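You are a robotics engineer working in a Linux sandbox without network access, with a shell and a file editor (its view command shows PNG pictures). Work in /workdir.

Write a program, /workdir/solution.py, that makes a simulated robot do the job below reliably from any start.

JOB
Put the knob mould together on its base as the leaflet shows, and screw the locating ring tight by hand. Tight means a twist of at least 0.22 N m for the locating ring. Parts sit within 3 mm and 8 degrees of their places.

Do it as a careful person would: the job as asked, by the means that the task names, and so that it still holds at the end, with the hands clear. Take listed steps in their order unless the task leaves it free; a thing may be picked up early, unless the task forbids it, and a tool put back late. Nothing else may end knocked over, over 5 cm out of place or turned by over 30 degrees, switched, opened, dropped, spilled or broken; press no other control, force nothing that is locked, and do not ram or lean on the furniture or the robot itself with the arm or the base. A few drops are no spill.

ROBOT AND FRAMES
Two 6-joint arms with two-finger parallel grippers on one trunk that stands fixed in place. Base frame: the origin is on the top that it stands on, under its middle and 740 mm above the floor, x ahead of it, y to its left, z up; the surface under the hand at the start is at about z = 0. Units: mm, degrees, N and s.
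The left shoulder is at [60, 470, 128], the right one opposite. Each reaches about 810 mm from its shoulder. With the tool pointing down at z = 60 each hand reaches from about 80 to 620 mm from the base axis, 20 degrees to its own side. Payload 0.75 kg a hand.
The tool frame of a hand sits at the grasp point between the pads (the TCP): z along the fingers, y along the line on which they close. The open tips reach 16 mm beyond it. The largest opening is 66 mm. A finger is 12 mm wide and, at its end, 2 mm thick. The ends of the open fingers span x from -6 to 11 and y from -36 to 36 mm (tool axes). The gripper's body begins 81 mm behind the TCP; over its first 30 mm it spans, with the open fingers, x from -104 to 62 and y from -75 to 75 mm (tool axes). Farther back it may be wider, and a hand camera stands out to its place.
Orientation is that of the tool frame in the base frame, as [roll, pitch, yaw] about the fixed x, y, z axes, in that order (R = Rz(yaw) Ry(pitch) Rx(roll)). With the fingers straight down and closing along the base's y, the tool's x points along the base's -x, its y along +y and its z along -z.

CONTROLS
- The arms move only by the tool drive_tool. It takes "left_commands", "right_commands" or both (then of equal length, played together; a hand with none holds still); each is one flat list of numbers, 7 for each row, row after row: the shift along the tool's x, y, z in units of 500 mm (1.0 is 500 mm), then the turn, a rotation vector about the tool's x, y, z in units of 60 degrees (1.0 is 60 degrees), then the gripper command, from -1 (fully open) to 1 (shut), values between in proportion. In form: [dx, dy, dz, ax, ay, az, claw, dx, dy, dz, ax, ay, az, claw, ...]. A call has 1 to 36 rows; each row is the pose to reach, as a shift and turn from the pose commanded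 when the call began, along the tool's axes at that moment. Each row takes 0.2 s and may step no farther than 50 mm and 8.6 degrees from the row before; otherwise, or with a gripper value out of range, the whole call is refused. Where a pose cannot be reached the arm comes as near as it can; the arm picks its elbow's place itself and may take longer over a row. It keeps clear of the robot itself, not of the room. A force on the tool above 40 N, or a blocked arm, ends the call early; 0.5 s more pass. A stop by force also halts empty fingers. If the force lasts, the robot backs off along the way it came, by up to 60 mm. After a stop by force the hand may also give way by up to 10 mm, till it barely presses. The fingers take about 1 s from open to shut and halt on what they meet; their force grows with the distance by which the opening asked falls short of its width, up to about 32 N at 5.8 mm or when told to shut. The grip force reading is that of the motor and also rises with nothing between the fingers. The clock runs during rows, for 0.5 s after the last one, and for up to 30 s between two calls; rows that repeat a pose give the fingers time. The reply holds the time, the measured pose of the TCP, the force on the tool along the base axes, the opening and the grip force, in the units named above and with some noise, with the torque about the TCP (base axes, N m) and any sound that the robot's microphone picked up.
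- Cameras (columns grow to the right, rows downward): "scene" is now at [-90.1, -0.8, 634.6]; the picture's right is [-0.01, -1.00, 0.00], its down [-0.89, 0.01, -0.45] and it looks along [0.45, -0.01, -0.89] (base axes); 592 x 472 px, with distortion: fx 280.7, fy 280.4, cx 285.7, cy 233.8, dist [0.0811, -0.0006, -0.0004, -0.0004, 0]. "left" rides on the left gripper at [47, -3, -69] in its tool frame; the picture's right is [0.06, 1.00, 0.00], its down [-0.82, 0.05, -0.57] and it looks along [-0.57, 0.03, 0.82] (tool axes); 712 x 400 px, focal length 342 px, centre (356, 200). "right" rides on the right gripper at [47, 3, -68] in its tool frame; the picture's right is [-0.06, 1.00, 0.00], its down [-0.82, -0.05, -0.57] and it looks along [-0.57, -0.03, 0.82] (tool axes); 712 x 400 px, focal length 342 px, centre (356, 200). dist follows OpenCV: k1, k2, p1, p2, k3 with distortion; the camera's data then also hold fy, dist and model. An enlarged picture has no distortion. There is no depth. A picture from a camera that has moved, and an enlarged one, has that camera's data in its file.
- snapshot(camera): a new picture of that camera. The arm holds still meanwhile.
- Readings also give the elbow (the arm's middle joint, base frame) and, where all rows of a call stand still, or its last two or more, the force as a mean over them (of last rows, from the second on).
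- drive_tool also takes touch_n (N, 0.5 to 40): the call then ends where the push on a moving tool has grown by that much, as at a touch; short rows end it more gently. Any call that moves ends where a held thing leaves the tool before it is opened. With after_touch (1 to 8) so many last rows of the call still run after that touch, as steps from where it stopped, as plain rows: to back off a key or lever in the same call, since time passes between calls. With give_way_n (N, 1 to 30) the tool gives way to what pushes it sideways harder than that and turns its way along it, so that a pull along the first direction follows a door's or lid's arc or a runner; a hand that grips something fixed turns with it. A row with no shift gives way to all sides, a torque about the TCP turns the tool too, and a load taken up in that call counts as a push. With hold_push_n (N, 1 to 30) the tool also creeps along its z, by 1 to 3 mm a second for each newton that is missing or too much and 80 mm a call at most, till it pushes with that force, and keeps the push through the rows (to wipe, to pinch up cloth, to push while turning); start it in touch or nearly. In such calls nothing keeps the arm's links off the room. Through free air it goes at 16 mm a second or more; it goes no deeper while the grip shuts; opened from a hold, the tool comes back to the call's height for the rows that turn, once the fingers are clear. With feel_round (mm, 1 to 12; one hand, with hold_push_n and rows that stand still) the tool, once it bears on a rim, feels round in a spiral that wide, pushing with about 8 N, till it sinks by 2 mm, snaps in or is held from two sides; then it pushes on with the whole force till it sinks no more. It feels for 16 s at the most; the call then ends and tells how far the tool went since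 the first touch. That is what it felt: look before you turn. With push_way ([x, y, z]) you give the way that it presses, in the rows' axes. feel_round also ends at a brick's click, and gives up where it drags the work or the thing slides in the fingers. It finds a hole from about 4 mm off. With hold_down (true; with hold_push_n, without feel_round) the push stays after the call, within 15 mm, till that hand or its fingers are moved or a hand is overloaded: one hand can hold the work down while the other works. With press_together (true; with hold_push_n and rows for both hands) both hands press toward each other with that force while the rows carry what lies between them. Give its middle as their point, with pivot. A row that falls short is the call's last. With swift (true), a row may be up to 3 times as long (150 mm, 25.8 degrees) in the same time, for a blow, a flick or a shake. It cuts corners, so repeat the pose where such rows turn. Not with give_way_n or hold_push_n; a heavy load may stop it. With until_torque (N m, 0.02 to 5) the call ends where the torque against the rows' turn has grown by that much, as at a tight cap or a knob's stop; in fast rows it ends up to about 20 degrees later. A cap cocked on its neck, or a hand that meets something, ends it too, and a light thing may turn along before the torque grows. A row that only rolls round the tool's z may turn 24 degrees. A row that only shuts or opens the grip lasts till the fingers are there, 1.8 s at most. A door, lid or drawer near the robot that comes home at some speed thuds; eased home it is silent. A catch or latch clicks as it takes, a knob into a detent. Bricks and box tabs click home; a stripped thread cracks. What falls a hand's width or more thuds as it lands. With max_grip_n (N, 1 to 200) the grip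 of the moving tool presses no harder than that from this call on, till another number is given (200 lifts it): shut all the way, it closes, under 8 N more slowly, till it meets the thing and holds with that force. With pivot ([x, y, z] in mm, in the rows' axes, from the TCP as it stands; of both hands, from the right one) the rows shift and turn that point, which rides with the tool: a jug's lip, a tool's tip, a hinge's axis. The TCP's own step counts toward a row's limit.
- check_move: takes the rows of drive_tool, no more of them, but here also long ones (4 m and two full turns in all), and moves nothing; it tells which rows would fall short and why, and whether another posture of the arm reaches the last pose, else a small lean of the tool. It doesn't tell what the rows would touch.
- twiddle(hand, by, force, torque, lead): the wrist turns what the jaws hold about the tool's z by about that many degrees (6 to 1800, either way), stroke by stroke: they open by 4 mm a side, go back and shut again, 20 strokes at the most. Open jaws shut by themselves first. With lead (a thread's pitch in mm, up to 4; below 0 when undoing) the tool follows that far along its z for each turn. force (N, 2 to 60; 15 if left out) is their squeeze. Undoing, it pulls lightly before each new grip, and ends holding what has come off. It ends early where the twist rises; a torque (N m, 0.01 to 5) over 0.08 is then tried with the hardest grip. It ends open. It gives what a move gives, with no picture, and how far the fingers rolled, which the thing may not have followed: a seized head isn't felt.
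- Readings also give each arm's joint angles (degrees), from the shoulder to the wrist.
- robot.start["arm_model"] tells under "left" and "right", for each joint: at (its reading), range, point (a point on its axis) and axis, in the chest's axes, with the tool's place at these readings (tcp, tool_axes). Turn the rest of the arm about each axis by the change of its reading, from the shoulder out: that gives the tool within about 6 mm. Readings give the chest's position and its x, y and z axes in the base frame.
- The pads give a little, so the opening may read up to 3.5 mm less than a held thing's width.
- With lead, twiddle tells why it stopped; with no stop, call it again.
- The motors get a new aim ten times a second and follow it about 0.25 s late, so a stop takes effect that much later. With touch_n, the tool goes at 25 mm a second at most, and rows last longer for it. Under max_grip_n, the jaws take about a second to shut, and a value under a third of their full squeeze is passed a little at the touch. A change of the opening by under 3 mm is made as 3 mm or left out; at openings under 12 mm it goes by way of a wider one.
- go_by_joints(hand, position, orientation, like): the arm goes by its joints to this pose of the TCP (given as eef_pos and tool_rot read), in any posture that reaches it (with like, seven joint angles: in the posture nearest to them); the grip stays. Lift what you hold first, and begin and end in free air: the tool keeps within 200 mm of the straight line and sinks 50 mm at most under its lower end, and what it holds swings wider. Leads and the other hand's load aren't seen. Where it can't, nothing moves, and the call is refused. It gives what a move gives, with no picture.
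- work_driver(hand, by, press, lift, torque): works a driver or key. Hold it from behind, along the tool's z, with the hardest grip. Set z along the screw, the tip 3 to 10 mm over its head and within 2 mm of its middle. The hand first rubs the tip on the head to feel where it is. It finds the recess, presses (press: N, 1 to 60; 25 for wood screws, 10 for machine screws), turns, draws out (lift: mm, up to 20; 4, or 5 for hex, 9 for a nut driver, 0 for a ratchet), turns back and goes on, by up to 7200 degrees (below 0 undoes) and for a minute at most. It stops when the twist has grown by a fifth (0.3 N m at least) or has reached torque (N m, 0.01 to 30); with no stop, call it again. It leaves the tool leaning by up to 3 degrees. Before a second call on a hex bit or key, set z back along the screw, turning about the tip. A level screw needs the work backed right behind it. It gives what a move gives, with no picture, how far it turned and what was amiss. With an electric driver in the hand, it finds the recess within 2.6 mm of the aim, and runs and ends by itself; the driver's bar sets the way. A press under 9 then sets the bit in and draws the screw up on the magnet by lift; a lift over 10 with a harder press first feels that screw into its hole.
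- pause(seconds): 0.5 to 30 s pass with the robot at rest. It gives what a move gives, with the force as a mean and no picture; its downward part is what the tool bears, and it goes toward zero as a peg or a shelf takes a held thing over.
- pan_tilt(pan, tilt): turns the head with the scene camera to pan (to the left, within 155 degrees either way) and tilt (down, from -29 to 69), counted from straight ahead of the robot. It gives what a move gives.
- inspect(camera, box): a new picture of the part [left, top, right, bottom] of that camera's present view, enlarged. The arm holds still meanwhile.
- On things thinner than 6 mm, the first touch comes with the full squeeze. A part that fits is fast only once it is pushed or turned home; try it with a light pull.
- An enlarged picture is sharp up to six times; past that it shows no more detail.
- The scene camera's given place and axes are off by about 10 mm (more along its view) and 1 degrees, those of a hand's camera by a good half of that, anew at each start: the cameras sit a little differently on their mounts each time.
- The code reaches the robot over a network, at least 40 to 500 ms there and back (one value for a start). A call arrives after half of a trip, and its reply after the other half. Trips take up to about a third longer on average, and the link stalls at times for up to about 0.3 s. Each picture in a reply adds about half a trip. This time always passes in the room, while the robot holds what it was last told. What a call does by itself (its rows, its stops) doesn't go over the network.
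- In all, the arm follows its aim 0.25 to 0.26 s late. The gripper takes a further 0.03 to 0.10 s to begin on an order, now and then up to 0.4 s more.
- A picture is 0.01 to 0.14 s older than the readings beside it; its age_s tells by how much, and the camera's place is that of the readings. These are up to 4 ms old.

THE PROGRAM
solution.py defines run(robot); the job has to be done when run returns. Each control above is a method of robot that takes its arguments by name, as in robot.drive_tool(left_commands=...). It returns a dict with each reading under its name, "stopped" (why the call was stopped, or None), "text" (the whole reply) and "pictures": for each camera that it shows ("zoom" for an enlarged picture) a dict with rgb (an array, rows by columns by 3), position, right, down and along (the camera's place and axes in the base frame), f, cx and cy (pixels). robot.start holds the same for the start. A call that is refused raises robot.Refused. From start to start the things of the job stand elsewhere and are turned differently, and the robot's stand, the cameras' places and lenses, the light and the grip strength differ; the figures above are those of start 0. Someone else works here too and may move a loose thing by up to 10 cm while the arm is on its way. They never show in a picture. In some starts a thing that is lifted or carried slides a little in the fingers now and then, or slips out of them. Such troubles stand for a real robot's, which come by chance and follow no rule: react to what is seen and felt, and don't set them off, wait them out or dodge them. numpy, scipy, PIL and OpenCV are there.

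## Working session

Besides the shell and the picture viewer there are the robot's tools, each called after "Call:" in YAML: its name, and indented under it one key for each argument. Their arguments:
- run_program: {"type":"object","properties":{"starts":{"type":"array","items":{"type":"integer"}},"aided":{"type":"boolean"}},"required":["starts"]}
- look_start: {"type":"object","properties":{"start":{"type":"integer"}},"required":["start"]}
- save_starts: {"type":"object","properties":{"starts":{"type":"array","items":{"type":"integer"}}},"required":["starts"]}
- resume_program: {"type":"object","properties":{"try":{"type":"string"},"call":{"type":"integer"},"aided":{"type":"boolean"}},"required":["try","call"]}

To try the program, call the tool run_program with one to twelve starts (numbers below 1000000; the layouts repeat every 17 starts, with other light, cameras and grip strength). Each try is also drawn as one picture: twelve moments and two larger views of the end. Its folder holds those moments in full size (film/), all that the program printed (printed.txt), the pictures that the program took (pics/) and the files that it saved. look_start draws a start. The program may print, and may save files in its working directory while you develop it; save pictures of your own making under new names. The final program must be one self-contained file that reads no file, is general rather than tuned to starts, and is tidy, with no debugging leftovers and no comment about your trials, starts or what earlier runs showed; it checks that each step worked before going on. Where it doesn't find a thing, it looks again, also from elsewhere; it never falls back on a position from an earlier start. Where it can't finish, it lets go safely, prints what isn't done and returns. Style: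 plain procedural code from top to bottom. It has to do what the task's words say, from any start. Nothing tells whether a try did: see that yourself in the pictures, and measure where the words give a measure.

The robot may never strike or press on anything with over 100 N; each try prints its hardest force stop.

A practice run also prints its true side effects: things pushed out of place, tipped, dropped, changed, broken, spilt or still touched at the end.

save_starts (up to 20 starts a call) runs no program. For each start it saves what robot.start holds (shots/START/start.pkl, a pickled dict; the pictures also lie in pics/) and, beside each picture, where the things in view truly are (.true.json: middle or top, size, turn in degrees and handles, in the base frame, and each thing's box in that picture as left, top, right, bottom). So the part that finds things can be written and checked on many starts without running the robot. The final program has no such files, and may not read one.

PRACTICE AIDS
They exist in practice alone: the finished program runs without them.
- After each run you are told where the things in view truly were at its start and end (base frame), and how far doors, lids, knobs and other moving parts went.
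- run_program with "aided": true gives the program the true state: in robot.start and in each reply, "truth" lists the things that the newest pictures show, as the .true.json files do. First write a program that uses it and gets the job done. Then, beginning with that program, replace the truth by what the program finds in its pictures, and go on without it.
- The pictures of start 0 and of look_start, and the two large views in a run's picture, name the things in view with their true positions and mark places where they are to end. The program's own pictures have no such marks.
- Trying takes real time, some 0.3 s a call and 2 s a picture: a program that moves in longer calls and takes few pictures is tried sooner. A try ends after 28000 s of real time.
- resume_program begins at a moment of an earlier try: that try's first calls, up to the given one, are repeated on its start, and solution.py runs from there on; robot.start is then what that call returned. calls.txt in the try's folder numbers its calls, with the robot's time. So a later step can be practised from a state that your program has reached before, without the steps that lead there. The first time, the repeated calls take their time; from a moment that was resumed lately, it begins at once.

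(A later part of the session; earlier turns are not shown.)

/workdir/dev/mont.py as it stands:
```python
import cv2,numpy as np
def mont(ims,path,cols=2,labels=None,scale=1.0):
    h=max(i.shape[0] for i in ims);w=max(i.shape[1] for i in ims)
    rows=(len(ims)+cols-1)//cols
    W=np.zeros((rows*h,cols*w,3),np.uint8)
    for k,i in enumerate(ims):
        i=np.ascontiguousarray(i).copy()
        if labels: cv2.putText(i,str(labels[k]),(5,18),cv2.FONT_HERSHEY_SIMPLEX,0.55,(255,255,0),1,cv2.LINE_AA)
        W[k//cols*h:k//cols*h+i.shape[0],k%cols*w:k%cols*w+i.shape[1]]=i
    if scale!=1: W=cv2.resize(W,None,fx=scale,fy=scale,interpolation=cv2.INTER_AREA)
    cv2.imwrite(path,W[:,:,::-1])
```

Call:
run_program:
  starts: [0,1,2,3,4,5,6,7,8,9,10,11]

```text
start 0: the program ran to its end; ended at 59 s after 46 calls; force stops 0; side effects: none; picture: runs/010_start0/film.png
truly, at the start (base frame, mm): ejector plate middle [193.0, 216.0, 7.0], turned 9.0 degrees; core plate middle [106.0, 329.0, 9.0], turned -161.0 degrees; cavity plate middle [382.0, 236.0, 14.0], turned -90.0 degrees; ejector pin middle [305.0, -155.0, 34.0], turned -90.0 degrees; guide pillar middle [305.0, -305.0, 37.0], turned -90.0 degrees; return spring middle [385.0, -171.0, 10.0], turned 83.0 degrees; core insert middle [233.0, 149.0, 10.0], turned -77.0 degrees; ejector pin middle [305.0, -205.0, 34.0], turned -90.0 degrees; guide pillar middle [305.0, -355.0, 37.0], turned -90.0 degrees; return spring middle [245.0, -460.0, 10.0], turned -128.0 degrees; core insert middle [323.0, -69.0, 10.0], turned -75.0 degrees; sprue bush middle [138.0, -226.0, 18.0], turned -146.0 degrees; locating ring middle [384.0, -82.0, 10.0], turned -32.0 degrees; mould base middle [240.0, 10.0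, 24.0], turned -90.0 degrees; mould leaflet middle [553.0, -38.0, 133.0], turned -98.0 degrees
truly, at the end (base frame, mm): ejector plate middle [193.0, 216.0, 7.0], turned 9.0 degrees; core plate middle [106.0, 329.0, 9.0], turned -161.0 degrees; cavity plate middle [382.0, 236.0, 14.0], turned -90.0 degrees; ejector pin middle [305.0, -155.0, 34.0], turned -90.0 degrees; guide pillar middle [305.0, -305.0, 37.0], turned -90.0 degrees; return spring middle [385.0, -171.0, 10.0], turned 83.0 degrees; core insert middle [233.0, 149.0, 10.0], turned -77.0 degrees; ejector pin middle [305.0, -205.0, 34.0], turned -90.0 degrees; guide pillar middle [305.0, -355.0, 37.0], turned -90.0 degrees; return spring middle [245.0, -460.0, 10.0], turned -128.0 degrees; core insert middle [323.0, -69.0, 10.0], turned -75.0 degrees; sprue bush middle [138.0, -226.0, 18.0], turned -146.0 degrees; locating ring middle [384.0, -82.0, 10.0], turned -32.0 degrees; mould base middle [240.0, 10.0, 24.0], turned -90.0 degrees; red test plug middle [222.0, 636.0, 6.0], turned 0.0 degrees; brown test plug middle [270.0, 636.0, 6.0], turned 0.0 degrees
no left 300 130 [-46.77909074 -51.74507728  29.03693623 -12.91318853 122.43799733
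 -52.79793308]
no right 300 130 [ 46.82987754 -51.58670914  28.77788713  12.93693801 122.52565202
  52.87874056]

start 1: the program ran to its end; ended at 54 s after 46 calls; force stops 0; side effects: none; picture: runs/010_start1/film.png
truly, at the start (base frame, mm): core plate middle [304.0, 333.0, 9.0], turned -87.0 degrees; cavity plate middle [408.0, 360.0, 14.0], turned -88.0 degrees; ejector pin middle [355.0, -55.0, 34.0], turned -90.0 degrees; guide pillar middle [355.0, -205.0, 37.0], turned -90.0 degrees; core insert middle [477.0, -143.0, 10.0], turned 118.0 degrees; ejector pin middle [355.0, -105.0, 34.0], turned -90.0 degrees; guide pillar middle [355.0, -255.0, 37.0], turned -90.0 degrees; return spring middle [296.0, -63.0, 10.0], turned 111.0 degrees; core insert middle [414.0, -351.0, 10.0], turned 152.0 degrees; sprue bush middle [375.0, 220.0, 18.0], turned 151.0 degrees; mould base middle [290.0, 110.0, 24.0], turned -90.0 degrees; mould leaflet middle [605.0, 179.0, 133.0], turned -93.0 degrees
truly, at the end (base frame, mm): core plate middle [304.0, 333.0, 9.0], turned -87.0 degrees; cavity plate middle [408.0, 360.0, 14.0], turned -88.0 degrees; ejector pin middle [355.0, -55.0, 34.0], turned -90.0 degrees; guide pillar middle [355.0, -205.0, 37.0], turned -90.0 degrees; core insert middle [477.0, -143.0, 10.0], turned 118.0 degrees; ejector pin middle [355.0, -105.0, 34.0], turned -90.0 degrees; guide pillar middle [355.0, -255.0, 37.0], turned -90.0 degrees; core insert middle [414.0, -351.0, 10.0], turned 152.0 degrees; sprue bush middle [375.0, 220.0, 18.0], turned 151.0 degrees; locating ring middle [121.0, -171.0, 10.0], turned -155.0 degrees; mould base middle [290.0, 110.0, 24.0], turned -90.0 degrees
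no left 300 130 [-46.81297866 -51.64222868  28.84846039 -12.93165851 122.51446719
 -52.85673807]
no right 300 130 [ 46.79394291 -51.63991781  28.82068752  12.93176371 122.54321037
  52.84321173]

start 2: the program ran to its end; ended at 57 s after 46 calls; force stops 0; side effects: none; picture: runs/010_start2/film.png
truly, at the start (base frame, mm): ejector plate middle [29.0, 249.0, 7.0], turned -64.0 degrees; core plate middle [170.0, 291.0, 9.0], turned 87.0 degrees; cavity plate middle [311.0, 178.0, 14.0], turned 76.0 degrees; core insert middle [430.0, -279.0, 10.0], turned -44.0 degrees; sprue bush middle [339.0, -132.0, 18.0], turned -104.0 degrees; mould base middle [190.0, 60.0, 24.0], turned -90.0 degrees; mould leaflet middle [507.0, 45.0, 133.0], turned -96.0 degrees; hot end leaflet middle [538.0, -560.0, 133.0], turned -90.0 degrees; wide nozzle middle [250.0, -830.0, 251.0], turned -90.0 degrees
truly, at the end (base frame, mm): ejector plate middle [29.0, 249.0, 7.0], turned -64.0 degrees; core plate middle [170.0, 291.0, 9.0], turned 87.0 degrees; cavity plate middle [311.0, 178.0, 14.0], turned 76.0 degrees; guide pillar middle [255.0, -255.0, 37.0], turned -90.0 degrees; core insert middle [188.0, -267.0, 10.0], turned 69.0 degrees; guide pillar middle [255.0, -305.0, 37.0], turned -90.0 degrees; return spring middle [131.0, -86.0, 10.0], turned -148.0 degrees; core insert middle [430.0, -279.0, 10.0], turned -44.0 degrees; sprue bush middle [339.0, -132.0, 18.0], turned -104.0 degrees; locating ring middle [128.0, -182.0, 10.0], turned -62.0 degrees; mould base middle [190.0, 60.0, 24.0], turned -90.0 degrees; hot end leaflet middle [538.0, -560.0, 133.0], turned -90.0 degrees; mould leaflet middle [507.0, 45.0, 133.0], turned -96.0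 degrees
no left 300 130 [-46.80501595 -51.68452295  28.91518344 -12.92670015 122.49230039
 -52.84177263]
no right 300 130 [ 46.81976559 -51.624914    28.80178454  12.93710767 122.54168302
  52.87176492]

start 3: the program ran to its end; ended at 49 s after 46 calls; force stops 0; side effects: none; picture: runs/010_start3/film.png
truly, at the start (base frame, mm): core plate middle [315.0, 267.0, 9.0], turned -57.0 degrees; cavity plate middle [393.0, 70.0, 14.0], turned 93.0 degrees; ejector pin middle [355.0, -105.0, 34.0], turned -90.0 degrees; guide pillar middle [355.0, -255.0, 37.0], turned -90.0 degrees; return spring middle [440.0, -149.0, 10.0], turned 148.0 degrees; ejector pin middle [355.0, -155.0, 34.0], turned -90.0 degrees; guide pillar middle [355.0, -305.0, 37.0], turned -90.0 degrees; sprue bush middle [532.0, -237.0, 18.0], turned 60.0 degrees; mould base middle [290.0, 60.0, 24.0], turned -90.0 degrees; mould leaflet middle [567.0, 142.0, 133.0], turned -98.0 degrees
truly, at the end (base frame, mm): core plate middle [315.0, 267.0, 9.0], turned -57.0 degrees; cavity plate middle [393.0, 70.0, 14.0], turned 93.0 degrees; ejector pin middle [355.0, -105.0, 34.0], turned -90.0 degrees; guide pillar middle [355.0, -255.0, 37.0], turned -90.0 degrees; return spring middle [440.0, -149.0, 10.0], turned 148.0 degrees; core insert middle [153.0, -118.0, 10.0], turned 100.0 degrees; ejector pin middle [355.0, -155.0, 34.0], turned -90.0 degrees; guide pillar middle [355.0, -305.0, 37.0], turned -90.0 degrees; return spring middle [247.0, -243.0, 10.0], turned 40.0 degrees; core insert middle [262.0, -80.0, 10.0], turned 39.0 degrees; sprue bush middle [532.0, -237.0, 18.0], turned 60.0 degrees; locating ring middle [247.0, -391.0, 10.0], turned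 52.0 degrees; mould base middle [290.0, 60.0, 24.0], turned -90.0 degrees; mould leaflet middle [567.0, 142.0, 133.0], turned -98.0 degrees
no left 300 130 [-46.7847397  -51.62945087  28.80559384 -12.9307176  122.54961806
 -52.8346321 ]
no right 300 130 [ 46.80180714 -51.55611716  28.67407418  12.94220614 122.60280621
  52.86828044]

start 4: the program ran to its end; ended at 62 s after 46 calls; force stops 0; side effects: none; picture: runs/010_start4/film.png
truly, at the start (base frame, mm): ejector plate middle [159.0, 209.0, 7.0], turned 105.0 degrees; core plate middle [429.0, 166.0, 9.0], turned -91.0 degrees; cavity plate middle [464.0, 345.0, 14.0], turned -134.0 degrees; ejector pin middle [355.0, -155.0, 34.0], turned -90.0 degrees; guide pillar middle [355.0, -305.0, 37.0], turned -90.0 degrees; return spring middle [337.0, -409.0, 10.0], turned -169.0 degrees; core insert middle [194.0, 6.0, 10.0], turned 169.0 degrees; ejector pin middle [355.0, -205.0, 34.0], turned -90.0 degrees; guide pillar middle [355.0, -355.0, 37.0], turned -90.0 degrees; return spring middle [284.0, -302.0, 10.0], turned -1.0 degrees; core insert middle [366.0, -65.0, 10.0], turned -176.0 degrees; sprue bush middle [418.0, -177.0, 18.0], turned 146.0 degrees; locating ring middle [269.0, -247.0, 10.0], turned -143.0 degrees; mould base middle [290.0, 10.0, 24.0], turned -90.0 degrees; mould leaflet middle [575.0, -24.0, 133.0], turned -92.0 degrees; hot end leaflet middle [638.0, -610.0, 133.0], turned -90.0 degrees
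truly, at the end (base frame, mm): ejector plate middle [159.0, 209.0, 7.0], turned 105.0 degrees; core plate middle [429.0, 166.0, 9.0], turned -91.0 degrees; cavity plate middle [464.0, 345.0, 14.0], turned -134.0 degrees; ejector pin middle [355.0, -155.0, 34.0], turned -90.0 degrees; guide pillar middle [355.0, -305.0, 37.0], turned -90.0 degrees; return spring middle [337.0, -409.0, 10.0], turned -169.0 degrees; core insert middle [194.0, 6.0, 10.0], turned 169.0 degrees; ejector pin middle [355.0, -205.0, 34.0], turned -90.0 degrees; guide pillar middle [355.0, -355.0, 37.0], turned -90.0 degrees; return spring middle [284.0, -302.0, 10.0], turned -1.0 degrees; core insert middle [366.0, -65.0, 10.0], turned -176.0 degrees; sprue bush middle [418.0, -177.0, 18.0], turned 146.0 degrees; locating ring middle [269.0, -247.0, 10.0], turned -143.0 degrees; blue test plug middle [224.0, 636.0, 6.0], turned 0.0 degrees; red test plug middle [272.0, 636.0, 6.0], turned 0.0 degrees; mould base middle [290.0, 10.0, 24.0], turned -90.0 degrees
no left 300 130 [-46.81328751 -51.68405142  28.91637811 -12.92799568 122.48897014
 -52.85014383]
no right 300 130 [ 46.81128247 -51.66954656  28.87661656  12.93122458 122.51400011
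  52.85470824]

start 5: the program ran to its end; ended at 55 s after 46 calls; force stops 0; side effects: none; picture: runs/010_start5/film.png
truly, at the start (base frame, mm): cavity plate middle [361.0, 326.0, 14.0], turned -110.0 degrees; core insert middle [345.0, 38.0, 10.0], turned 174.0 degrees; mould base middle [240.0, 110.0, 24.0], turned -90.0 degrees; mould leaflet middle [544.0, 13.0, 133.0], turned -86.0 degrees; hot end leaflet middle [588.0, -510.0, 133.0], turned -90.0 degrees
truly, at the end (base frame, mm): core plate middle [232.0, 324.0, 9.0], turned -105.0 degrees; cavity plate middle [361.0, 326.0, 14.0], turned -110.0 degrees; guide pillar middle [305.0, -205.0, 37.0], turned -90.0 degrees; return spring middle [160.0, 32.0, 10.0], turned 126.0 degrees; core insert middle [234.0, -179.0, 10.0], turned 113.0 degrees; guide pillar middle [305.0, -255.0, 37.0], turned -90.0 degrees; return spring middle [356.0, -210.0, 10.0], turned -26.0 degrees; mould base middle [240.0, 110.0, 24.0], turned -90.0 degrees; hot end leaflet middle [588.0, -510.0, 133.0], turned -90.0 degrees
no left 300 130 [-46.7956159  -51.62887647  28.82159599 -12.9303679  122.53121851
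 -52.84182259]
no right 300 130 [ 46.79564839 -51.61125522  28.79504181  12.93164917 122.5399182
  52.84422833]

start 6: the program ran to its end; ended at 54 s after 46 calls; force stops 0; side effects: none; picture: runs/010_start6/film.png
truly, at the start (base frame, mm): core plate middle [238.0, 602.0, 9.0], turned -19.0 degrees; cavity plate middle [474.0, 580.0, 14.0], turned 84.0 degrees; ejector pin middle [355.0, 95.0, 34.0], turned -90.0 degrees; guide pillar middle [355.0, -55.0, 37.0], turned -90.0 degrees; return spring middle [439.0, 274.0, 10.0], turned -71.0 degrees; core insert middle [319.0, -148.0, 10.0], turned 61.0 degrees; ejector pin middle [355.0, 45.0, 34.0], turned -90.0 degrees; guide pillar middle [355.0, -105.0, 37.0], turned -90.0 degrees; core insert middle [291.0, 130.0, 10.0], turned -88.0 degrees; sprue bush middle [466.0, -21.0, 18.0], turned 33.0 degrees; locating ring middle [447.0, 117.0, 10.0], turned 43.0 degrees; mould base middle [290.0, 260.0, 24.0], turned -90.0 degrees; mould leaflet middle [605.0, 255.0, 133.0], turned -87.0 degrees; hot end leaflet middle [639.0, -360.0, 133.0], turned -90.0 degrees
truly, at the end (base frame, mm): ejector plate middle [160.0, 254.0, 7.0], turned -53.0 degrees; core plate middle [238.0, 602.0, 9.0], turned -19.0 degrees; cavity plate middle [474.0, 580.0, 14.0], turned 84.0 degrees; guide pillar middle [355.0, -55.0, 37.0], turned -90.0 degrees; core insert middle [319.0, -148.0, 10.0], turned 61.0 degrees; ejector pin middle [355.0, 45.0, 34.0], turned -90.0 degrees; guide pillar middle [355.0, -105.0, 37.0], turned -90.0 degrees; return spring middle [219.0, 59.0, 10.0], turned 82.0 degrees; sprue bush middle [466.0, -21.0, 18.0], turned 33.0 degrees; locating ring middle [447.0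, 117.0, 10.0], turned 43.0 degrees; mould base middle [290.0, 260.0, 24.0], turned -90.0 degrees; wide nozzle middle [350.0, -630.0, 251.0], turned -90.0 degrees; screw-on guard middle [350.0, -630.0, 160.0], turned -90.0 degrees; stripped gun body middle [350.0, -565.0, 75.0], turned -90.0 degrees; mould leaflet middle [605.0, 255.0, 133.0], turned -87.0 degrees
no left 300 130 [-46.81360968 -51.69906449  28.94594054 -12.92598327 122.47472306
 -52.84662866]
no right 300 130 [ 46.81356498 -51.67670154  28.90547949  12.92855273 122.49237168
  52.85138077]

start 7: the program ran to its end; ended at 53 s after 46 calls; force stops 0; side effects: none; picture: runs/010_start7/film.png
truly, at the start (base frame, mm): ejector plate middle [143.0, 299.0, 7.0], turned -75.0 degrees; core plate middle [253.0, 241.0, 9.0], turned -94.0 degrees; cavity plate middle [429.0, 341.0, 14.0], turned 160.0 degrees; ejector pin middle [305.0, -155.0, 34.0], turned -90.0 degrees; guide pillar middle [305.0, -305.0, 37.0], turned -90.0 degrees; return spring middle [30.0, 78.0, 10.0], turned 142.0 degrees; core insert middle [148.0, -247.0, 10.0], turned -34.0 degrees; ejector pin middle [305.0, -205.0, 34.0], turned -90.0 degrees; guide pillar middle [305.0, -355.0, 37.0], turned -90.0 degrees; return spring middle [328.0, -56.0, 10.0], turned -156.0 degrees; core insert middle [385.0, -413.0, 10.0], turned -71.0 degrees; sprue bush middle [244.0, -313.0, 18.0], turned -21.0 degrees; locating ring middle [407.0, -336.0, 10.0], turned 144.0 degrees; mould base middle [240.0, 10.0, 24.0], turned -90.0 degrees; mould leaflet middle [539.0, -9.0, 133.0], turned -91.0 degrees; hot end leaflet middle [588.0, -610.0, 133.0], turned -90.0 degrees
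truly, at the end (base frame, mm): ejector plate middle [143.0, 299.0, 7.0], turned -75.0 degrees; core plate middle [253.0, 241.0, 9.0], turned -94.0 degrees; cavity plate middle [429.0, 341.0, 14.0], turned 160.0 degrees; ejector pin middle [305.0, -155.0, 34.0], turned -90.0 degrees; guide pillar middle [305.0, -305.0, 37.0], turned -90.0 degrees; return spring middle [30.0, 78.0, 10.0], turned 142.0 degrees; core insert middle [148.0, -247.0, 10.0], turned -34.0 degrees; ejector pin middle [305.0, -205.0, 34.0], turned -90.0 degrees; guide pillar middle [305.0, -355.0, 37.0], turned -90.0 degrees; return spring middle [328.0, -56.0, 10.0], turned -156.0 degrees; core insert middle [385.0, -413.0, 10.0], turned -71.0 degrees; sprue bush middle [244.0, -313.0, 18.0], turned -21.0 degrees; locating ring middle [407.0, -336.0, 10.0], turned 144.0 degrees; mould base middle [240.0, 10.0, 24.0], turned -90.0 degrees; red test plug middle [222.0, 636.0, 6.0], turned 0.0 degrees; brown test plug middle [270.0, 636.0, 6.0], turned 0.0 degrees
no left 300 130 [-46.80444317 -51.63539195  28.81470637 -12.93391849 122.54246264
 -52.85478789]
no right 300 130 [ 46.80237834 -51.63361854  28.79949013  12.93545628 122.55599036
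  52.8561572 ]

start 8: the program ran to its end; ended at 48 s after 46 calls; force stops 0; side effects: none; picture: runs/010_start8/film.png
truly, at the start (base frame, mm): core plate middle [343.0, 243.0, 9.0], turned -96.0 degrees; cavity plate middle [425.0, 196.0, 14.0], turned -90.0 degrees; ejector pin middle [355.0, -205.0, 34.0], turned -90.0 degrees; guide pillar middle [355.0, -355.0, 37.0], turned -90.0 degrees; ejector pin middle [355.0, -255.0, 34.0], turned -90.0 degrees; guide pillar middle [355.0, -405.0, 37.0], turned -90.0 degrees; sprue bush middle [297.0, -171.0, 18.0], turned -45.0 degrees; locating ring middle [262.0, -245.0, 10.0], turned -151.0 degrees; mould base middle [290.0, -40.0, 24.0], turned -90.0 degrees; mould leaflet middle [609.0, -81.0, 133.0], turned -94.0 degrees
truly, at the end (base frame, mm): core plate middle [343.0, 243.0, 9.0], turned -96.0 degrees; cavity plate middle [425.0, 196.0, 14.0], turned -90.0 degrees; ejector pin middle [355.0, -205.0, 34.0], turned -90.0 degrees; guide pillar middle [355.0, -355.0, 37.0], turned -90.0 degrees; core insert middle [191.0, 67.0, 10.0], turned 142.0 degrees; ejector pin middle [355.0, -255.0, 34.0], turned -90.0 degrees; guide pillar middle [355.0, -405.0, 37.0], turned -90.0 degrees; return spring middle [474.0, -36.0, 10.0], turned 0.0 degrees; sprue bush middle [297.0, -171.0, 18.0], turned -45.0 degrees; locating ring middle [262.0, -245.0, 10.0], turned -151.0 degrees; blue test plug middle [224.0, 586.0, 6.0], turned 0.0 degrees; red test plug middle [272.0, 586.0, 6.0], turned 0.0 degrees; brown test plug middle [320.0, 586.0, 6.0], turned 0.0 degrees; mould base middle [290.0, -40.0, 24.0], turned -90.0 degrees; yellow test plug middle [368.0, 586.0, 6.0], turned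 0.0 degrees; black test plug middle [248.0, 646.0, 6.0], turned 0.0 degrees
no left 300 130 [-46.80505717 -51.72615159  28.99242191 -12.92163872 122.45758417
 -52.83237571]
no right 300 130 [ 46.82215376 -51.67113143  28.90424046  12.92952696 122.48637847
  52.85938281]

start 9: the program ran to its end; ended at 53 s after 46 calls; force stops 0; side effects: none; picture: runs/010_start9/film.png
truly, at the start (base frame, mm): core plate middle [255.0, 270.0, 9.0], turned 89.0 degrees; cavity plate middle [482.0, 292.0, 14.0], turned -160.0 degrees; ejector pin middle [355.0, -205.0, 34.0], turned -90.0 degrees; guide pillar middle [355.0, -355.0, 37.0], turned -90.0 degrees; return spring middle [509.0, -363.0, 10.0], turned 175.0 degrees; ejector pin middle [355.0, -255.0, 34.0], turned -90.0 degrees; guide pillar middle [355.0, -405.0, 37.0], turned -90.0 degrees; core insert middle [352.0, -482.0, 10.0], turned -30.0 degrees; locating ring middle [404.0, -292.0, 10.0], turned 139.0 degrees; mould base middle [290.0, -40.0, 24.0], turned -90.0 degrees; mould leaflet middle [595.0, -32.0, 133.0], turned -91.0 degrees
truly, at the end (base frame, mm): core plate middle [255.0, 270.0, 9.0], turned 89.0 degrees; cavity plate middle [482.0, 292.0, 14.0], turned -160.0 degrees; ejector pin middle [355.0, -205.0, 34.0], turned -90.0 degrees; guide pillar middle [355.0, -355.0, 37.0], turned -90.0 degrees; return spring middle [509.0, -363.0, 10.0], turned 175.0 degrees; core insert middle [160.0, -38.0, 10.0], turned 171.0 degrees; ejector pin middle [355.0, -255.0, 34.0], turned -90.0 degrees; guide pillar middle [355.0, -405.0, 37.0], turned -90.0 degrees; return spring middle [262.0, -183.0, 10.0], turned 0.0 degrees; core insert middle [352.0, -482.0, 10.0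], turned -30.0 degrees; locating ring middle [404.0, -292.0, 10.0], turned 139.0 degrees; blue test plug middle [224.0, 586.0, 6.0], turned 0.0 degrees; red test plug middle [272.0, 586.0, 6.0], turned 0.0 degrees; brown test plug middle [320.0, 586.0, 6.0], turned 0.0 degrees; mould base middle [290.0, -40.0, 24.0], turned -90.0 degrees; yellow test plug middle [368.0, 586.0, 6.0], turned 0.0 degrees
no left 300 130 [-46.80445071 -51.59831766  28.72612569 -12.94128556 122.59265996
 -52.86847929]
no right 300 130 [ 46.80475191 -51.61909352  28.76970146  12.93807864 122.57037686
  52.8627413 ]

start 10: the program ran to its end; ended at 50 s after 46 calls; force stops 0; side effects: none; picture: runs/010_start10/film.png
truly, at the start (base frame, mm): cavity plate middle [432.0, 398.0, 14.0], turned 37.0 degrees; ejector pin middle [355.0, -105.0, 34.0], turned -90.0 degrees; guide pillar middle [355.0, -255.0, 37.0], turned -90.0 degrees; ejector pin middle [355.0, -155.0, 34.0], turned -90.0 degrees; guide pillar middle [355.0, -305.0, 37.0], turned -90.0 degrees; core insert middle [512.0, -275.0, 10.0], turned 97.0 degrees; locating ring middle [404.0, 20.0, 10.0], turned 45.0 degrees; mould base middle [290.0, 60.0, 24.0], turned -90.0 degrees; mould leaflet middle [551.0, -19.0, 133.0], turned -90.0 degrees
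truly, at the end (base frame, mm): core plate middle [262.0, 326.0, 9.0], turned 82.0 degrees; cavity plate middle [432.0, 398.0, 14.0], turned 37.0 degrees; ejector pin middle [355.0, -105.0, 34.0], turned -90.0 degrees; guide pillar middle [355.0, -255.0, 37.0], turned -90.0 degrees; return spring middle [206.0, -231.0, 10.0], turned 2.0 degrees; core insert middle [169.0, -158.0, 10.0], turned -23.0 degrees; ejector pin middle [355.0, -155.0, 34.0], turned -90.0 degrees; guide pillar middle [355.0, -305.0, 37.0], turned -90.0 degrees; return spring middle [230.0, -301.0, 10.0], turned -51.0 degrees; core insert middle [512.0, -275.0, 10.0], turned 97.0 degrees; sprue bush middle [250.0, -103.0, 18.0], turned -71.0 degrees; locating ring middle [404.0, 20.0, 10.0], turned 45.0 degrees; mould base middle [290.0, 60.0, 24.0], turned -90.0 degrees
no left 300 130 [-46.81352841 -51.66208512  28.84395432 -12.93523773 122.53809822
 -52.86379108]
no right 300 130 [ 46.81360968 -51.66076703  28.83650606  12.93612842 122.54405605
  52.86550553]

start 11: the program ran to its end; ended at 67 s after 46 calls; force stops 0; side effects: none; picture: runs/010_start11/film.png
truly, at the start (base frame, mm): core plate middle [254.0, 352.0, 9.0], turned -91.0 degrees; cavity plate middle [362.0, 188.0, 14.0], turned -89.0 degrees; return spring middle [362.0, -174.0, 10.0], turned 135.0 degrees; core insert middle [411.0, 50.0, 10.0], turned 64.0 degrees; sprue bush middle [473.0, -205.0, 18.0], turned -115.0 degrees; locating ring middle [329.0, -83.0, 10.0], turned 68.0 degrees; mould base middle [240.0, 10.0, 24.0], turned -90.0 degrees; mould leaflet middle [551.0, 47.0, 133.0], turned -92.0 degrees
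truly, at the end (base frame, mm): core plate middle [254.0, 352.0, 9.0], turned -91.0 degrees; cavity plate middle [362.0, 188.0, 14.0], turned -89.0 degrees; ejector pin middle [305.0, -155.0, 34.0], turned -90.0 degrees; guide pillar middle [305.0, -305.0, 37.0], turned -90.0 degrees; core insert middle [148.0, -197.0, 10.0], turned 97.0 degrees; ejector pin middle [305.0, -205.0, 34.0], turned -90.0 degrees; guide pillar middle [305.0, -355.0, 37.0], turned -90.0 degrees; return spring middle [362.0, -174.0, 10.0], turned 135.0 degrees; sprue bush middle [473.0, -205.0, 18.0], turned -115.0 degrees; mould base middle [240.0, 10.0, 24.0], turned -90.0 degrees; red test plug middle [222.0, 636.0, 6.0], turned 0.0 degrees; brown test plug middle [270.0, 636.0, 6.0], turned 0.0 degrees; yellow test plug middle [318.0, 636.0, 6.0], turned 0.0 degrees
no left 300 130 [-46.79319269 -51.62521227  28.80242214 -12.932133   122.54683467
 -52.84335731]
no right 300 130 [ 46.79325647 -51.60586067  28.76437901  12.93481578 122.56503886
  52.84838873]
```

Call:
run_program:
  starts: [12,13,14,15,16]

```text
start 12: the program ran to its end; ended at 52 s after 46 calls; force stops 0; side effects: none; picture: runs/011_start12/film.png
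truly, at the start (base frame, mm): ejector plate middle [197.0, 346.0, 7.0], turned 22.0 degrees; core plate middle [327.0, 398.0, 9.0], turned -92.0 degrees; cavity plate middle [458.0, 481.0, 14.0], turned -170.0 degrees; ejector pin middle [355.0, -5.0, 34.0], turned -90.0 degrees; guide pillar middle [355.0, -155.0, 37.0], turned -90.0 degrees; ejector pin middle [355.0, -55.0, 34.0], turned -90.0 degrees; guide pillar middle [355.0, -205.0, 37.0], turned -90.0 degrees; return spring middle [282.0, -131.0, 10.0], turned -136.0 degrees; sprue bush middle [370.0, 36.0, 18.0], turned -155.0 degrees; locating ring middle [470.0, -242.0, 10.0], turned 64.0 degrees; mould base middle [290.0, 160.0, 24.0], turned -90.0 degrees; mould leaflet middle [547.0, 102.0, 133.0], turned -81.0 degrees; hot end leaflet middle [639.0, -460.0, 133.0], turned -90.0 degrees
truly, at the end (base frame, mm): ejector plate middle [197.0, 346.0, 7.0], turned 22.0 degrees; core plate middle [327.0, 398.0, 9.0], turned -92.0 degrees; cavity plate middle [458.0, 481.0, 14.0], turned -170.0 degrees; guide pillar middle [355.0, -155.0, 37.0], turned -90.0 degrees; core insert middle [160.0, -195.0, 10.0], turned 2.0 degrees; ejector pin middle [355.0, -55.0, 34.0], turned -90.0 degrees; guide pillar middle [355.0, -205.0, 37.0], turned -90.0 degrees; locating ring middle [470.0, -242.0, 10.0], turned 64.0 degrees; mould base middle [290.0, 160.0, 24.0], turned -90.0 degrees; wide nozzle middle [350.0, -730.0, 251.0], turned -90.0 degrees; screw-on guard middle [350.0, -730.0, 160.0], turned -90.0 degrees; mould leaflet middle [547.0, 102.0, 133.0], turned -81.0 degrees; stripped gun body middle [350.0, -665.0, 75.0], turned -90.0 degrees
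no left 300 130 [-46.81131438 -51.67198847  28.88309459 -12.93065483 122.51005975
 -52.8536712 ]
no right 300 130 [ 46.81345352 -51.666472    28.88592315  12.92986138 122.50148502
  52.85373628]

start 13: the program ran to its end; ended at 51 s after 46 calls; force stops 0; side effects: none; picture: runs/011_start13/film.png
truly, at the start (base frame, mm): ejector plate middle [21.0, 217.0, 7.0], turned 137.0 degrees; core plate middle [197.0, 325.0, 9.0], turned -83.0 degrees; cavity plate middle [354.0, 323.0, 14.0], turned -97.0 degrees; ejector pin middle [305.0, -105.0, 34.0], turned -90.0 degrees; guide pillar middle [305.0, -255.0, 37.0], turned -90.0 degrees; core insert middle [341.0, 39.0, 10.0], turned -147.0 degrees; ejector pin middle [305.0, -155.0, 34.0], turned -90.0 degrees; guide pillar middle [305.0, -305.0, 37.0], turned -90.0 degrees; return spring middle [394.0, -3.0, 10.0], turned -7.0 degrees; locating ring middle [383.0, -165.0, 10.0], turned 104.0 degrees; mould base middle [240.0, 60.0, 24.0], turned -90.0 degrees; mould leaflet middle [565.0, 3.0, 133.0], turned -86.0 degrees
truly, at the end (base frame, mm): ejector plate middle [21.0, 217.0, 7.0], turned 137.0 degrees; core plate middle [197.0, 325.0, 9.0], turned -83.0 degrees; cavity plate middle [354.0, 323.0, 14.0], turned -97.0 degrees; ejector pin middle [305.0, -105.0, 34.0], turned -90.0 degrees; guide pillar middle [305.0, -255.0, 37.0], turned -90.0 degrees; return spring middle [220.0, -345.0, 10.0], turned 132.0 degrees; ejector pin middle [305.0, -155.0, 34.0], turned -90.0 degrees; guide pillar middle [305.0, -305.0, 37.0], turned -90.0 degrees; return spring middle [394.0, -3.0, 10.0], turned -7.0 degrees; core insert middle [199.0, -251.0, 10.0], turned -48.0 degrees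; sprue bush middle [112.0, -20.0, 18.0], turned -158.0 degrees; locating ring middle [383.0, -165.0, 10.0], turned 104.0 degrees; mould base middle [240.0, 60.0, 24.0], turned -90.0 degrees
no left 300 130 [-46.81907081 -51.56176413  28.68806972 -12.94421129 122.59110713
 -52.88446069]
no right 300 130 [ 46.78783029 -51.70305349  28.95068866  12.92109696 122.47930009
  52.8189607 ]

start 14: the program ran to its end; ended at 51 s after 46 calls; force stops 0; side effects: none; picture: runs/011_start14/film.png
truly, at the start (base frame, mm): core plate middle [315.0, 304.0, 9.0], turned 40.0 degrees; cavity plate middle [523.0, 367.0, 14.0], turned -7.0 degrees; ejector pin middle [355.0, -105.0, 34.0], turned -90.0 degrees; guide pillar middle [355.0, -255.0, 37.0], turned -90.0 degrees; ejector pin middle [355.0, -155.0, 34.0], turned -90.0 degrees; guide pillar middle [355.0, -305.0, 37.0], turned -90.0 degrees; return spring middle [465.0, -235.0, 10.0], turned -31.0 degrees; core insert middle [396.0, 86.0, 10.0], turned 11.0 degrees; mould base middle [290.0, 60.0, 24.0], turned -90.0 degrees; mould leaflet middle [534.0, 73.0, 133.0], turned -92.0 degrees
truly, at the end (base frame, mm): core plate middle [315.0, 304.0, 9.0], turned 40.0 degrees; cavity plate middle [523.0, 367.0, 14.0], turned -7.0 degrees; ejector pin middle [355.0, -105.0, 34.0], turned -90.0 degrees; guide pillar middle [355.0, -255.0, 37.0], turned -90.0 degrees; core insert middle [141.0, -201.0, 10.0], turned 164.0 degrees; ejector pin middle [355.0, -155.0, 34.0], turned -90.0 degrees; guide pillar middle [355.0, -305.0, 37.0], turned -90.0 degrees; return spring middle [465.0, -235.0, 10.0], turned -31.0 degrees; core insert middle [396.0, 86.0, 10.0], turned 11.0 degrees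; locating ring middle [107.0, -134.0, 10.0], turned 146.0 degrees; mould base middle [290.0, 60.0, 24.0], turned -90.0 degrees; mould leaflet middle [534.0, 73.0, 133.0], turned -92.0 degrees
no left 300 130 [-46.80214112 -51.63656441  28.85450725 -12.92797975 122.5052887
 -52.84208285]
no right 300 130 [ 46.80466602 -51.70753353  29.00773589  12.91674412 122.42459174
  52.82296976]

start 15: the program ran to its end; ended at 59 s after 46 calls; force stops 0; side effects: none; picture: runs/011_start15/film.png
truly, at the start (base frame, mm): core plate middle [289.0, 330.0, 9.0], turned -68.0 degrees; cavity plate middle [479.0, 407.0, 14.0], turned 177.0 degrees; core insert middle [340.0, 130.0, 10.0], turned 145.0 degrees; hot end leaflet middle [589.0, -510.0, 133.0], turned -90.0 degrees; stripped gun body middle [300.0, -715.0, 75.0], turned -90.0 degrees; screw-on guard middle [300.0, -780.0, 160.0], turned -90.0 degrees; wide nozzle middle [300.0, -780.0, 251.0], turned -90.0 degrees; mould base middle [240.0, 110.0, 24.0], turned -90.0 degrees; mould leaflet middle [531.0, 136.0, 133.0], turned -100.0 degrees
truly, at the end (base frame, mm): core plate middle [289.0, 330.0, 9.0], turned -68.0 degrees; cavity plate middle [479.0, 407.0, 14.0], turned 177.0 degrees; guide pillar middle [305.0, -205.0, 37.0], turned -90.0 degrees; return spring middle [257.0, -283.0, 10.0], turned 172.0 degrees; ejector pin middle [305.0, -105.0, 34.0], turned -90.0 degrees; guide pillar middle [305.0, -255.0, 37.0], turned -90.0 degrees; core insert middle [191.0, -290.0, 10.0], turned -55.0 degrees; sprue bush middle [205.0, -214.0, 18.0], turned 67.0 degrees; mould base middle [240.0, 110.0, 24.0], turned -90.0 degrees; mould leaflet middle [531.0, 136.0, 133.0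], turned -100.0 degrees; hot end leaflet middle [589.0, -510.0, 133.0], turned -90.0 degrees
no left 300 130 [-46.7958178  -51.59595279  28.74383375 -12.93681195 122.57487788
 -52.85394417]
no right 300 130 [ 46.79580562 -51.61673471  28.78768733  12.93351144 122.55239419
  52.84780329]

start 16: the program ran to its end; ended at 54 s after 46 calls; force stops 0; side effects: none; picture: runs/011_start16/film.png
truly, at the start (base frame, mm): ejector plate middle [164.0, 158.0, 7.0], turned -113.0 degrees; core plate middle [230.0, 330.0, 9.0], turned 40.0 degrees; cavity plate middle [405.0, 278.0, 14.0], turned 79.0 degrees; ejector pin middle [355.0, -105.0, 34.0], turned -90.0 degrees; guide pillar middle [355.0, -255.0, 37.0], turned -90.0 degrees; core insert middle [442.0, -200.0, 10.0], turned -61.0 degrees; ejector pin middle [355.0, -155.0, 34.0], turned -90.0 degrees; guide pillar middle [355.0, -305.0, 37.0], turned -90.0 degrees; mould base middle [290.0, 60.0, 24.0], turned -90.0 degrees; mould leaflet middle [585.0, 49.0, 133.0], turned -92.0 degrees
truly, at the end (base frame, mm): ejector plate middle [164.0, 158.0, 7.0], turned -113.0 degrees; core plate middle [230.0, 330.0, 9.0], turned 40.0 degrees; cavity plate middle [405.0, 278.0, 14.0], turned 79.0 degrees; ejector pin middle [355.0, -105.0, 34.0], turned -90.0 degrees; guide pillar middle [355.0, -255.0, 37.0], turned -90.0 degrees; core insert middle [442.0, -200.0, 10.0], turned -61.0 degrees; ejector pin middle [355.0, -155.0, 34.0], turned -90.0 degrees; guide pillar middle [355.0, -305.0, 37.0], turned -90.0 degrees; return spring middle [320.0, -304.0, 10.0], turned -148.0 degrees; core insert middle [243.0, -196.0, 10.0], turned -55.0 degrees; sprue bush middle [227.0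, -315.0, 18.0], turned -17.0 degrees; locating ring middle [136.0, -93.0, 10.0], turned 145.0 degrees; mould base middle [290.0, 60.0, 24.0], turned -90.0 degrees
no left 300 130 [-46.83917322 -51.63670631  28.83727919 -12.93731881 122.51457714
 -52.88615067]
no right 300 130 [ 46.80350263 -51.75993041  29.0312403   12.92063396 122.45299281
  52.82938406]
```

```bash
cd /workdir && ls runs/010_start5 runs/010_start5/pics | head -50; cat runs/010_start5/calls.txt | head -12 | cut -c1-200; ls -la --time-style=full-iso runs/010_start*/log.pkl
```

```text
runs/010_start5:
calls.txt
film
film.png
log.pkl
pics
printed.txt
solution.py

runs/010_start5/pics:
000_left.json
000_left.png
000_right.json
000_right.png
000_scene.json
000_scene.png
006_left.json
006_left.png
009_left.json
009_left.png
013_left.json
013_left.png
016_left.json
016_left.png
022_left.json
022_left.png
026_left.json
026_left.png
032_right.json
032_right.png
035_right.json
035_right.png
039_right.json
039_right.png
042_right.json
042_right.png
048_right.json
048_right.png
052_right.json
052_right.png
1 1.8 s go_by_joints
2 3.2 s go_by_joints
3 3.4 s check_move
4 5.7 s drive_tool
5 5.8 s snapshot
6 6.1 s check_move
7 8.6 s drive_tool
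8 8.8 s snapshot
9 9.1 s check_move
10 12.8 s drive_tool
11 13.0 s snapshot
12 13.3 s check_move
-rw-r--r-- 1 agent agent 12834335 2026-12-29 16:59:07.026144726 +0000 runs/010_start0/log.pkl
-rw-r--r-- 1 agent agent 12833457 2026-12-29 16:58:46.986143881 +0000 runs/010_start1/log.pkl
-rw-r--r-- 1 agent agent 12833434 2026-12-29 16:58:25.266142965 +0000 runs/010_start10/log.pkl
-rw-r--r-- 1 agent agent 12833449 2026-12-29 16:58:34.810143368 +0000 runs/010_start11/log.pkl
-rw-r--r-- 1 agent agent 12833469 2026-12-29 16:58:49.018143967 +0000 runs/010_start2/log.pkl
-rw-r--r-- 1 agent agent 12833478 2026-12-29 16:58:43.970143754 +0000 runs/010_start3/log.pkl
-rw-r--r-- 1 agent agent 12834300 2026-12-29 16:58:32.154143256 +0000 runs/010_start4/log.pkl
-rw-r--r-- 1 agent agent 12833456 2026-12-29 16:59:05.018144642 +0000 runs/010_start5/log.pkl
-rw-r--r-- 1 agent agent 12833447 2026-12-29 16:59:02.962144555 +0000 runs/010_start6/log.pkl
-rw-r--r-- 1 agent agent 12834351 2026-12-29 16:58:42.778143704 +0000 runs/010_start7/log.pkl
-rw-r--r-- 1 agent agent 12833467 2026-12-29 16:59:03.230144566 +0000 runs/010_start8/log.pkl
-rw-r--r-- 1 agent agent 12833466 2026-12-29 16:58:26.846143032 +0000 runs/010_start9/log.pkl
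```

```bash
cd /workdir && cat > dev/layouts.py <<'E'
# true places seen in practice (None/missing = not reported)
L={
0:dict(base=(240,10),leaf=(553,-38,-98),ej=(193,216,9),core=(106,329,-161),cav=(382,236,-90),spring=[(385,-171),(245,-460)],insert=[(233,149),(323,-69)],bush=[(138,-226)],ring=[(384,-82)]),
1:dict(base=(290,110),leaf=(605,179,-93),core=(304,333,-87),cav=(408,360,-88),spring=[(296,-63)],insert=[(477,-143),(414,-351)],bush=[(375,220)],ring=[(121,-171)]),
2:dict(base=(190,60),leaf=(507,45,-96),ej=(29,249,-64),core=(170,291,87),cav=(311,178,76),spring=[(131,-86)],insert=[(430,-279),(188,-267)],bush=[(339,-132)],ring=[(128,-182)]),
3:dict(base=(290,60),leaf=(567,142,-98),core=(315,267,-57),cav=(393,70,93),spring=[(440,-149),(247,-243)],insert=[(153,-118),(262,-80)],bush=[(532,-237)],ring=[(247,-391)]),
4:dict(base=(290,10),leaf=(575,-24,-92),ej=(159,209,105),core=(429,166,-91),cav=(464,345,-134),spring=[(337,-409),(284,-302)],insert=[(194,6),(366,-65)],bush=[(418,-177)],ring=[(269,-247)]),
5:dict(base=(240,110),leaf=(544,13,-86),core=(232,324,-105),cav=(361,326,-110),spring=[(160,32),(356,-210)],insert=[(345,38),(234,-179)],bush=[],ring=[]),
6:dict(base=(290,260),leaf=(605,255,-87),ej=(160,254,-53),core=(238,602,-19),cav=(474,580,84),spring=[(439,274),(219,59)],insert=[(319,-148),(291,130)],bush=[(466,-21)],ring=[(447,117)]),
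7:dict(base=(240,10),leaf=(539,-9,-91),ej=(143,299,-75),core=(253,241,-94),cav=(429,341,160),spring=[(30,78),(328,-56)],insert=[(148,-247),(385,-413)],bush=[(244,-313)],ring=[(407,-336)]),
8:dict(base=(290,-40),leaf=(609,-81,-94),core=(343,243,-96),cav=(425,196,-90),spring=[(474,-36)],insert=[(191,67)],bush=[(297,-171)],ring=[(262,-245)]),
9:dict(base=(290,-40),leaf=(595,-32,-91),core=(255,270,89),cav=(482,292,-160),spring=[(509,-363),(262,-183)],insert=[(352,-482),(160,-38)],bush=[],ring=[(404,-292)]),
10:dict(base=(290,60),leaf=(551,-19,-90),core=(262,326,82),cav=(432,398,37),spring=[(206,-231),(230,-301)],insert=[(512,-275),(169,-158)],bush=[(250,-103)],ring=[(404,20)]),
11:dict(base=(240,10),leaf=(551,47,-92),core=(254,352,-91),cav=(362,188,-89),spring=[(362,-174)],insert=[(411,50),(148,-197)],bush=[(473,-205)],ring=[(329,-83)]),
12:dict(base=(290,160),leaf=(547,102,-81),ej=(197,346,22),core=(327,398,-92),cav=(458,481,-170),spring=[(282,-131)],insert=[(160,-195)],bush=[(370,36)],ring=[(470,-242)]),
13:dict(base=(240,60),leaf=(565,3,-86),ej=(21,217,137),core=(197,325,-83),cav=(354,323,-97),spring=[(394,-3),(220,-345)],insert=[(341,39),(199,-251)],bush=[(112,-20)],ring=[(383,-165)]),
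14:dict(base=(290,60),leaf=(534,73,-92),core=(315,304,40),cav=(523,367,-7),spring=[(465,-235)],insert=[(396,86),(141,-201)],bush=[],ring=[(107,-134)]),
15:dict(base=(240,110),leaf=(531,136,-100),core=(289,330,-68),cav=(479,407,177),spring=[(257,-283)],insert=[(340,130),(191,-290)],bush=[(205,-214)],ring=[]),
16:dict(base=(290,60),leaf=(585,49,-92),ej=(164,158,-113),core=(230,330,40),cav=(405,278,79),spring=[(320,-304)],insert=[(442,-200),(243,-196)],bush=[(227,-315)],ring=[(136,-93)]),
}
E
cd dev && python -c "
import pickle,glob
from mont import mont
for s in (5,):
    L=pickle.load(open(glob.glob(f'../runs/01[01]_start{s}/log.pkl')[0],'rb'))
    mont([d['pic']['rgb'] for d in L[1:]],'/tmp/a.png',3,[d['side']+str(i) for i,d in enumerate(L[1:])],0.9)
"
```

```text
(no output)
```

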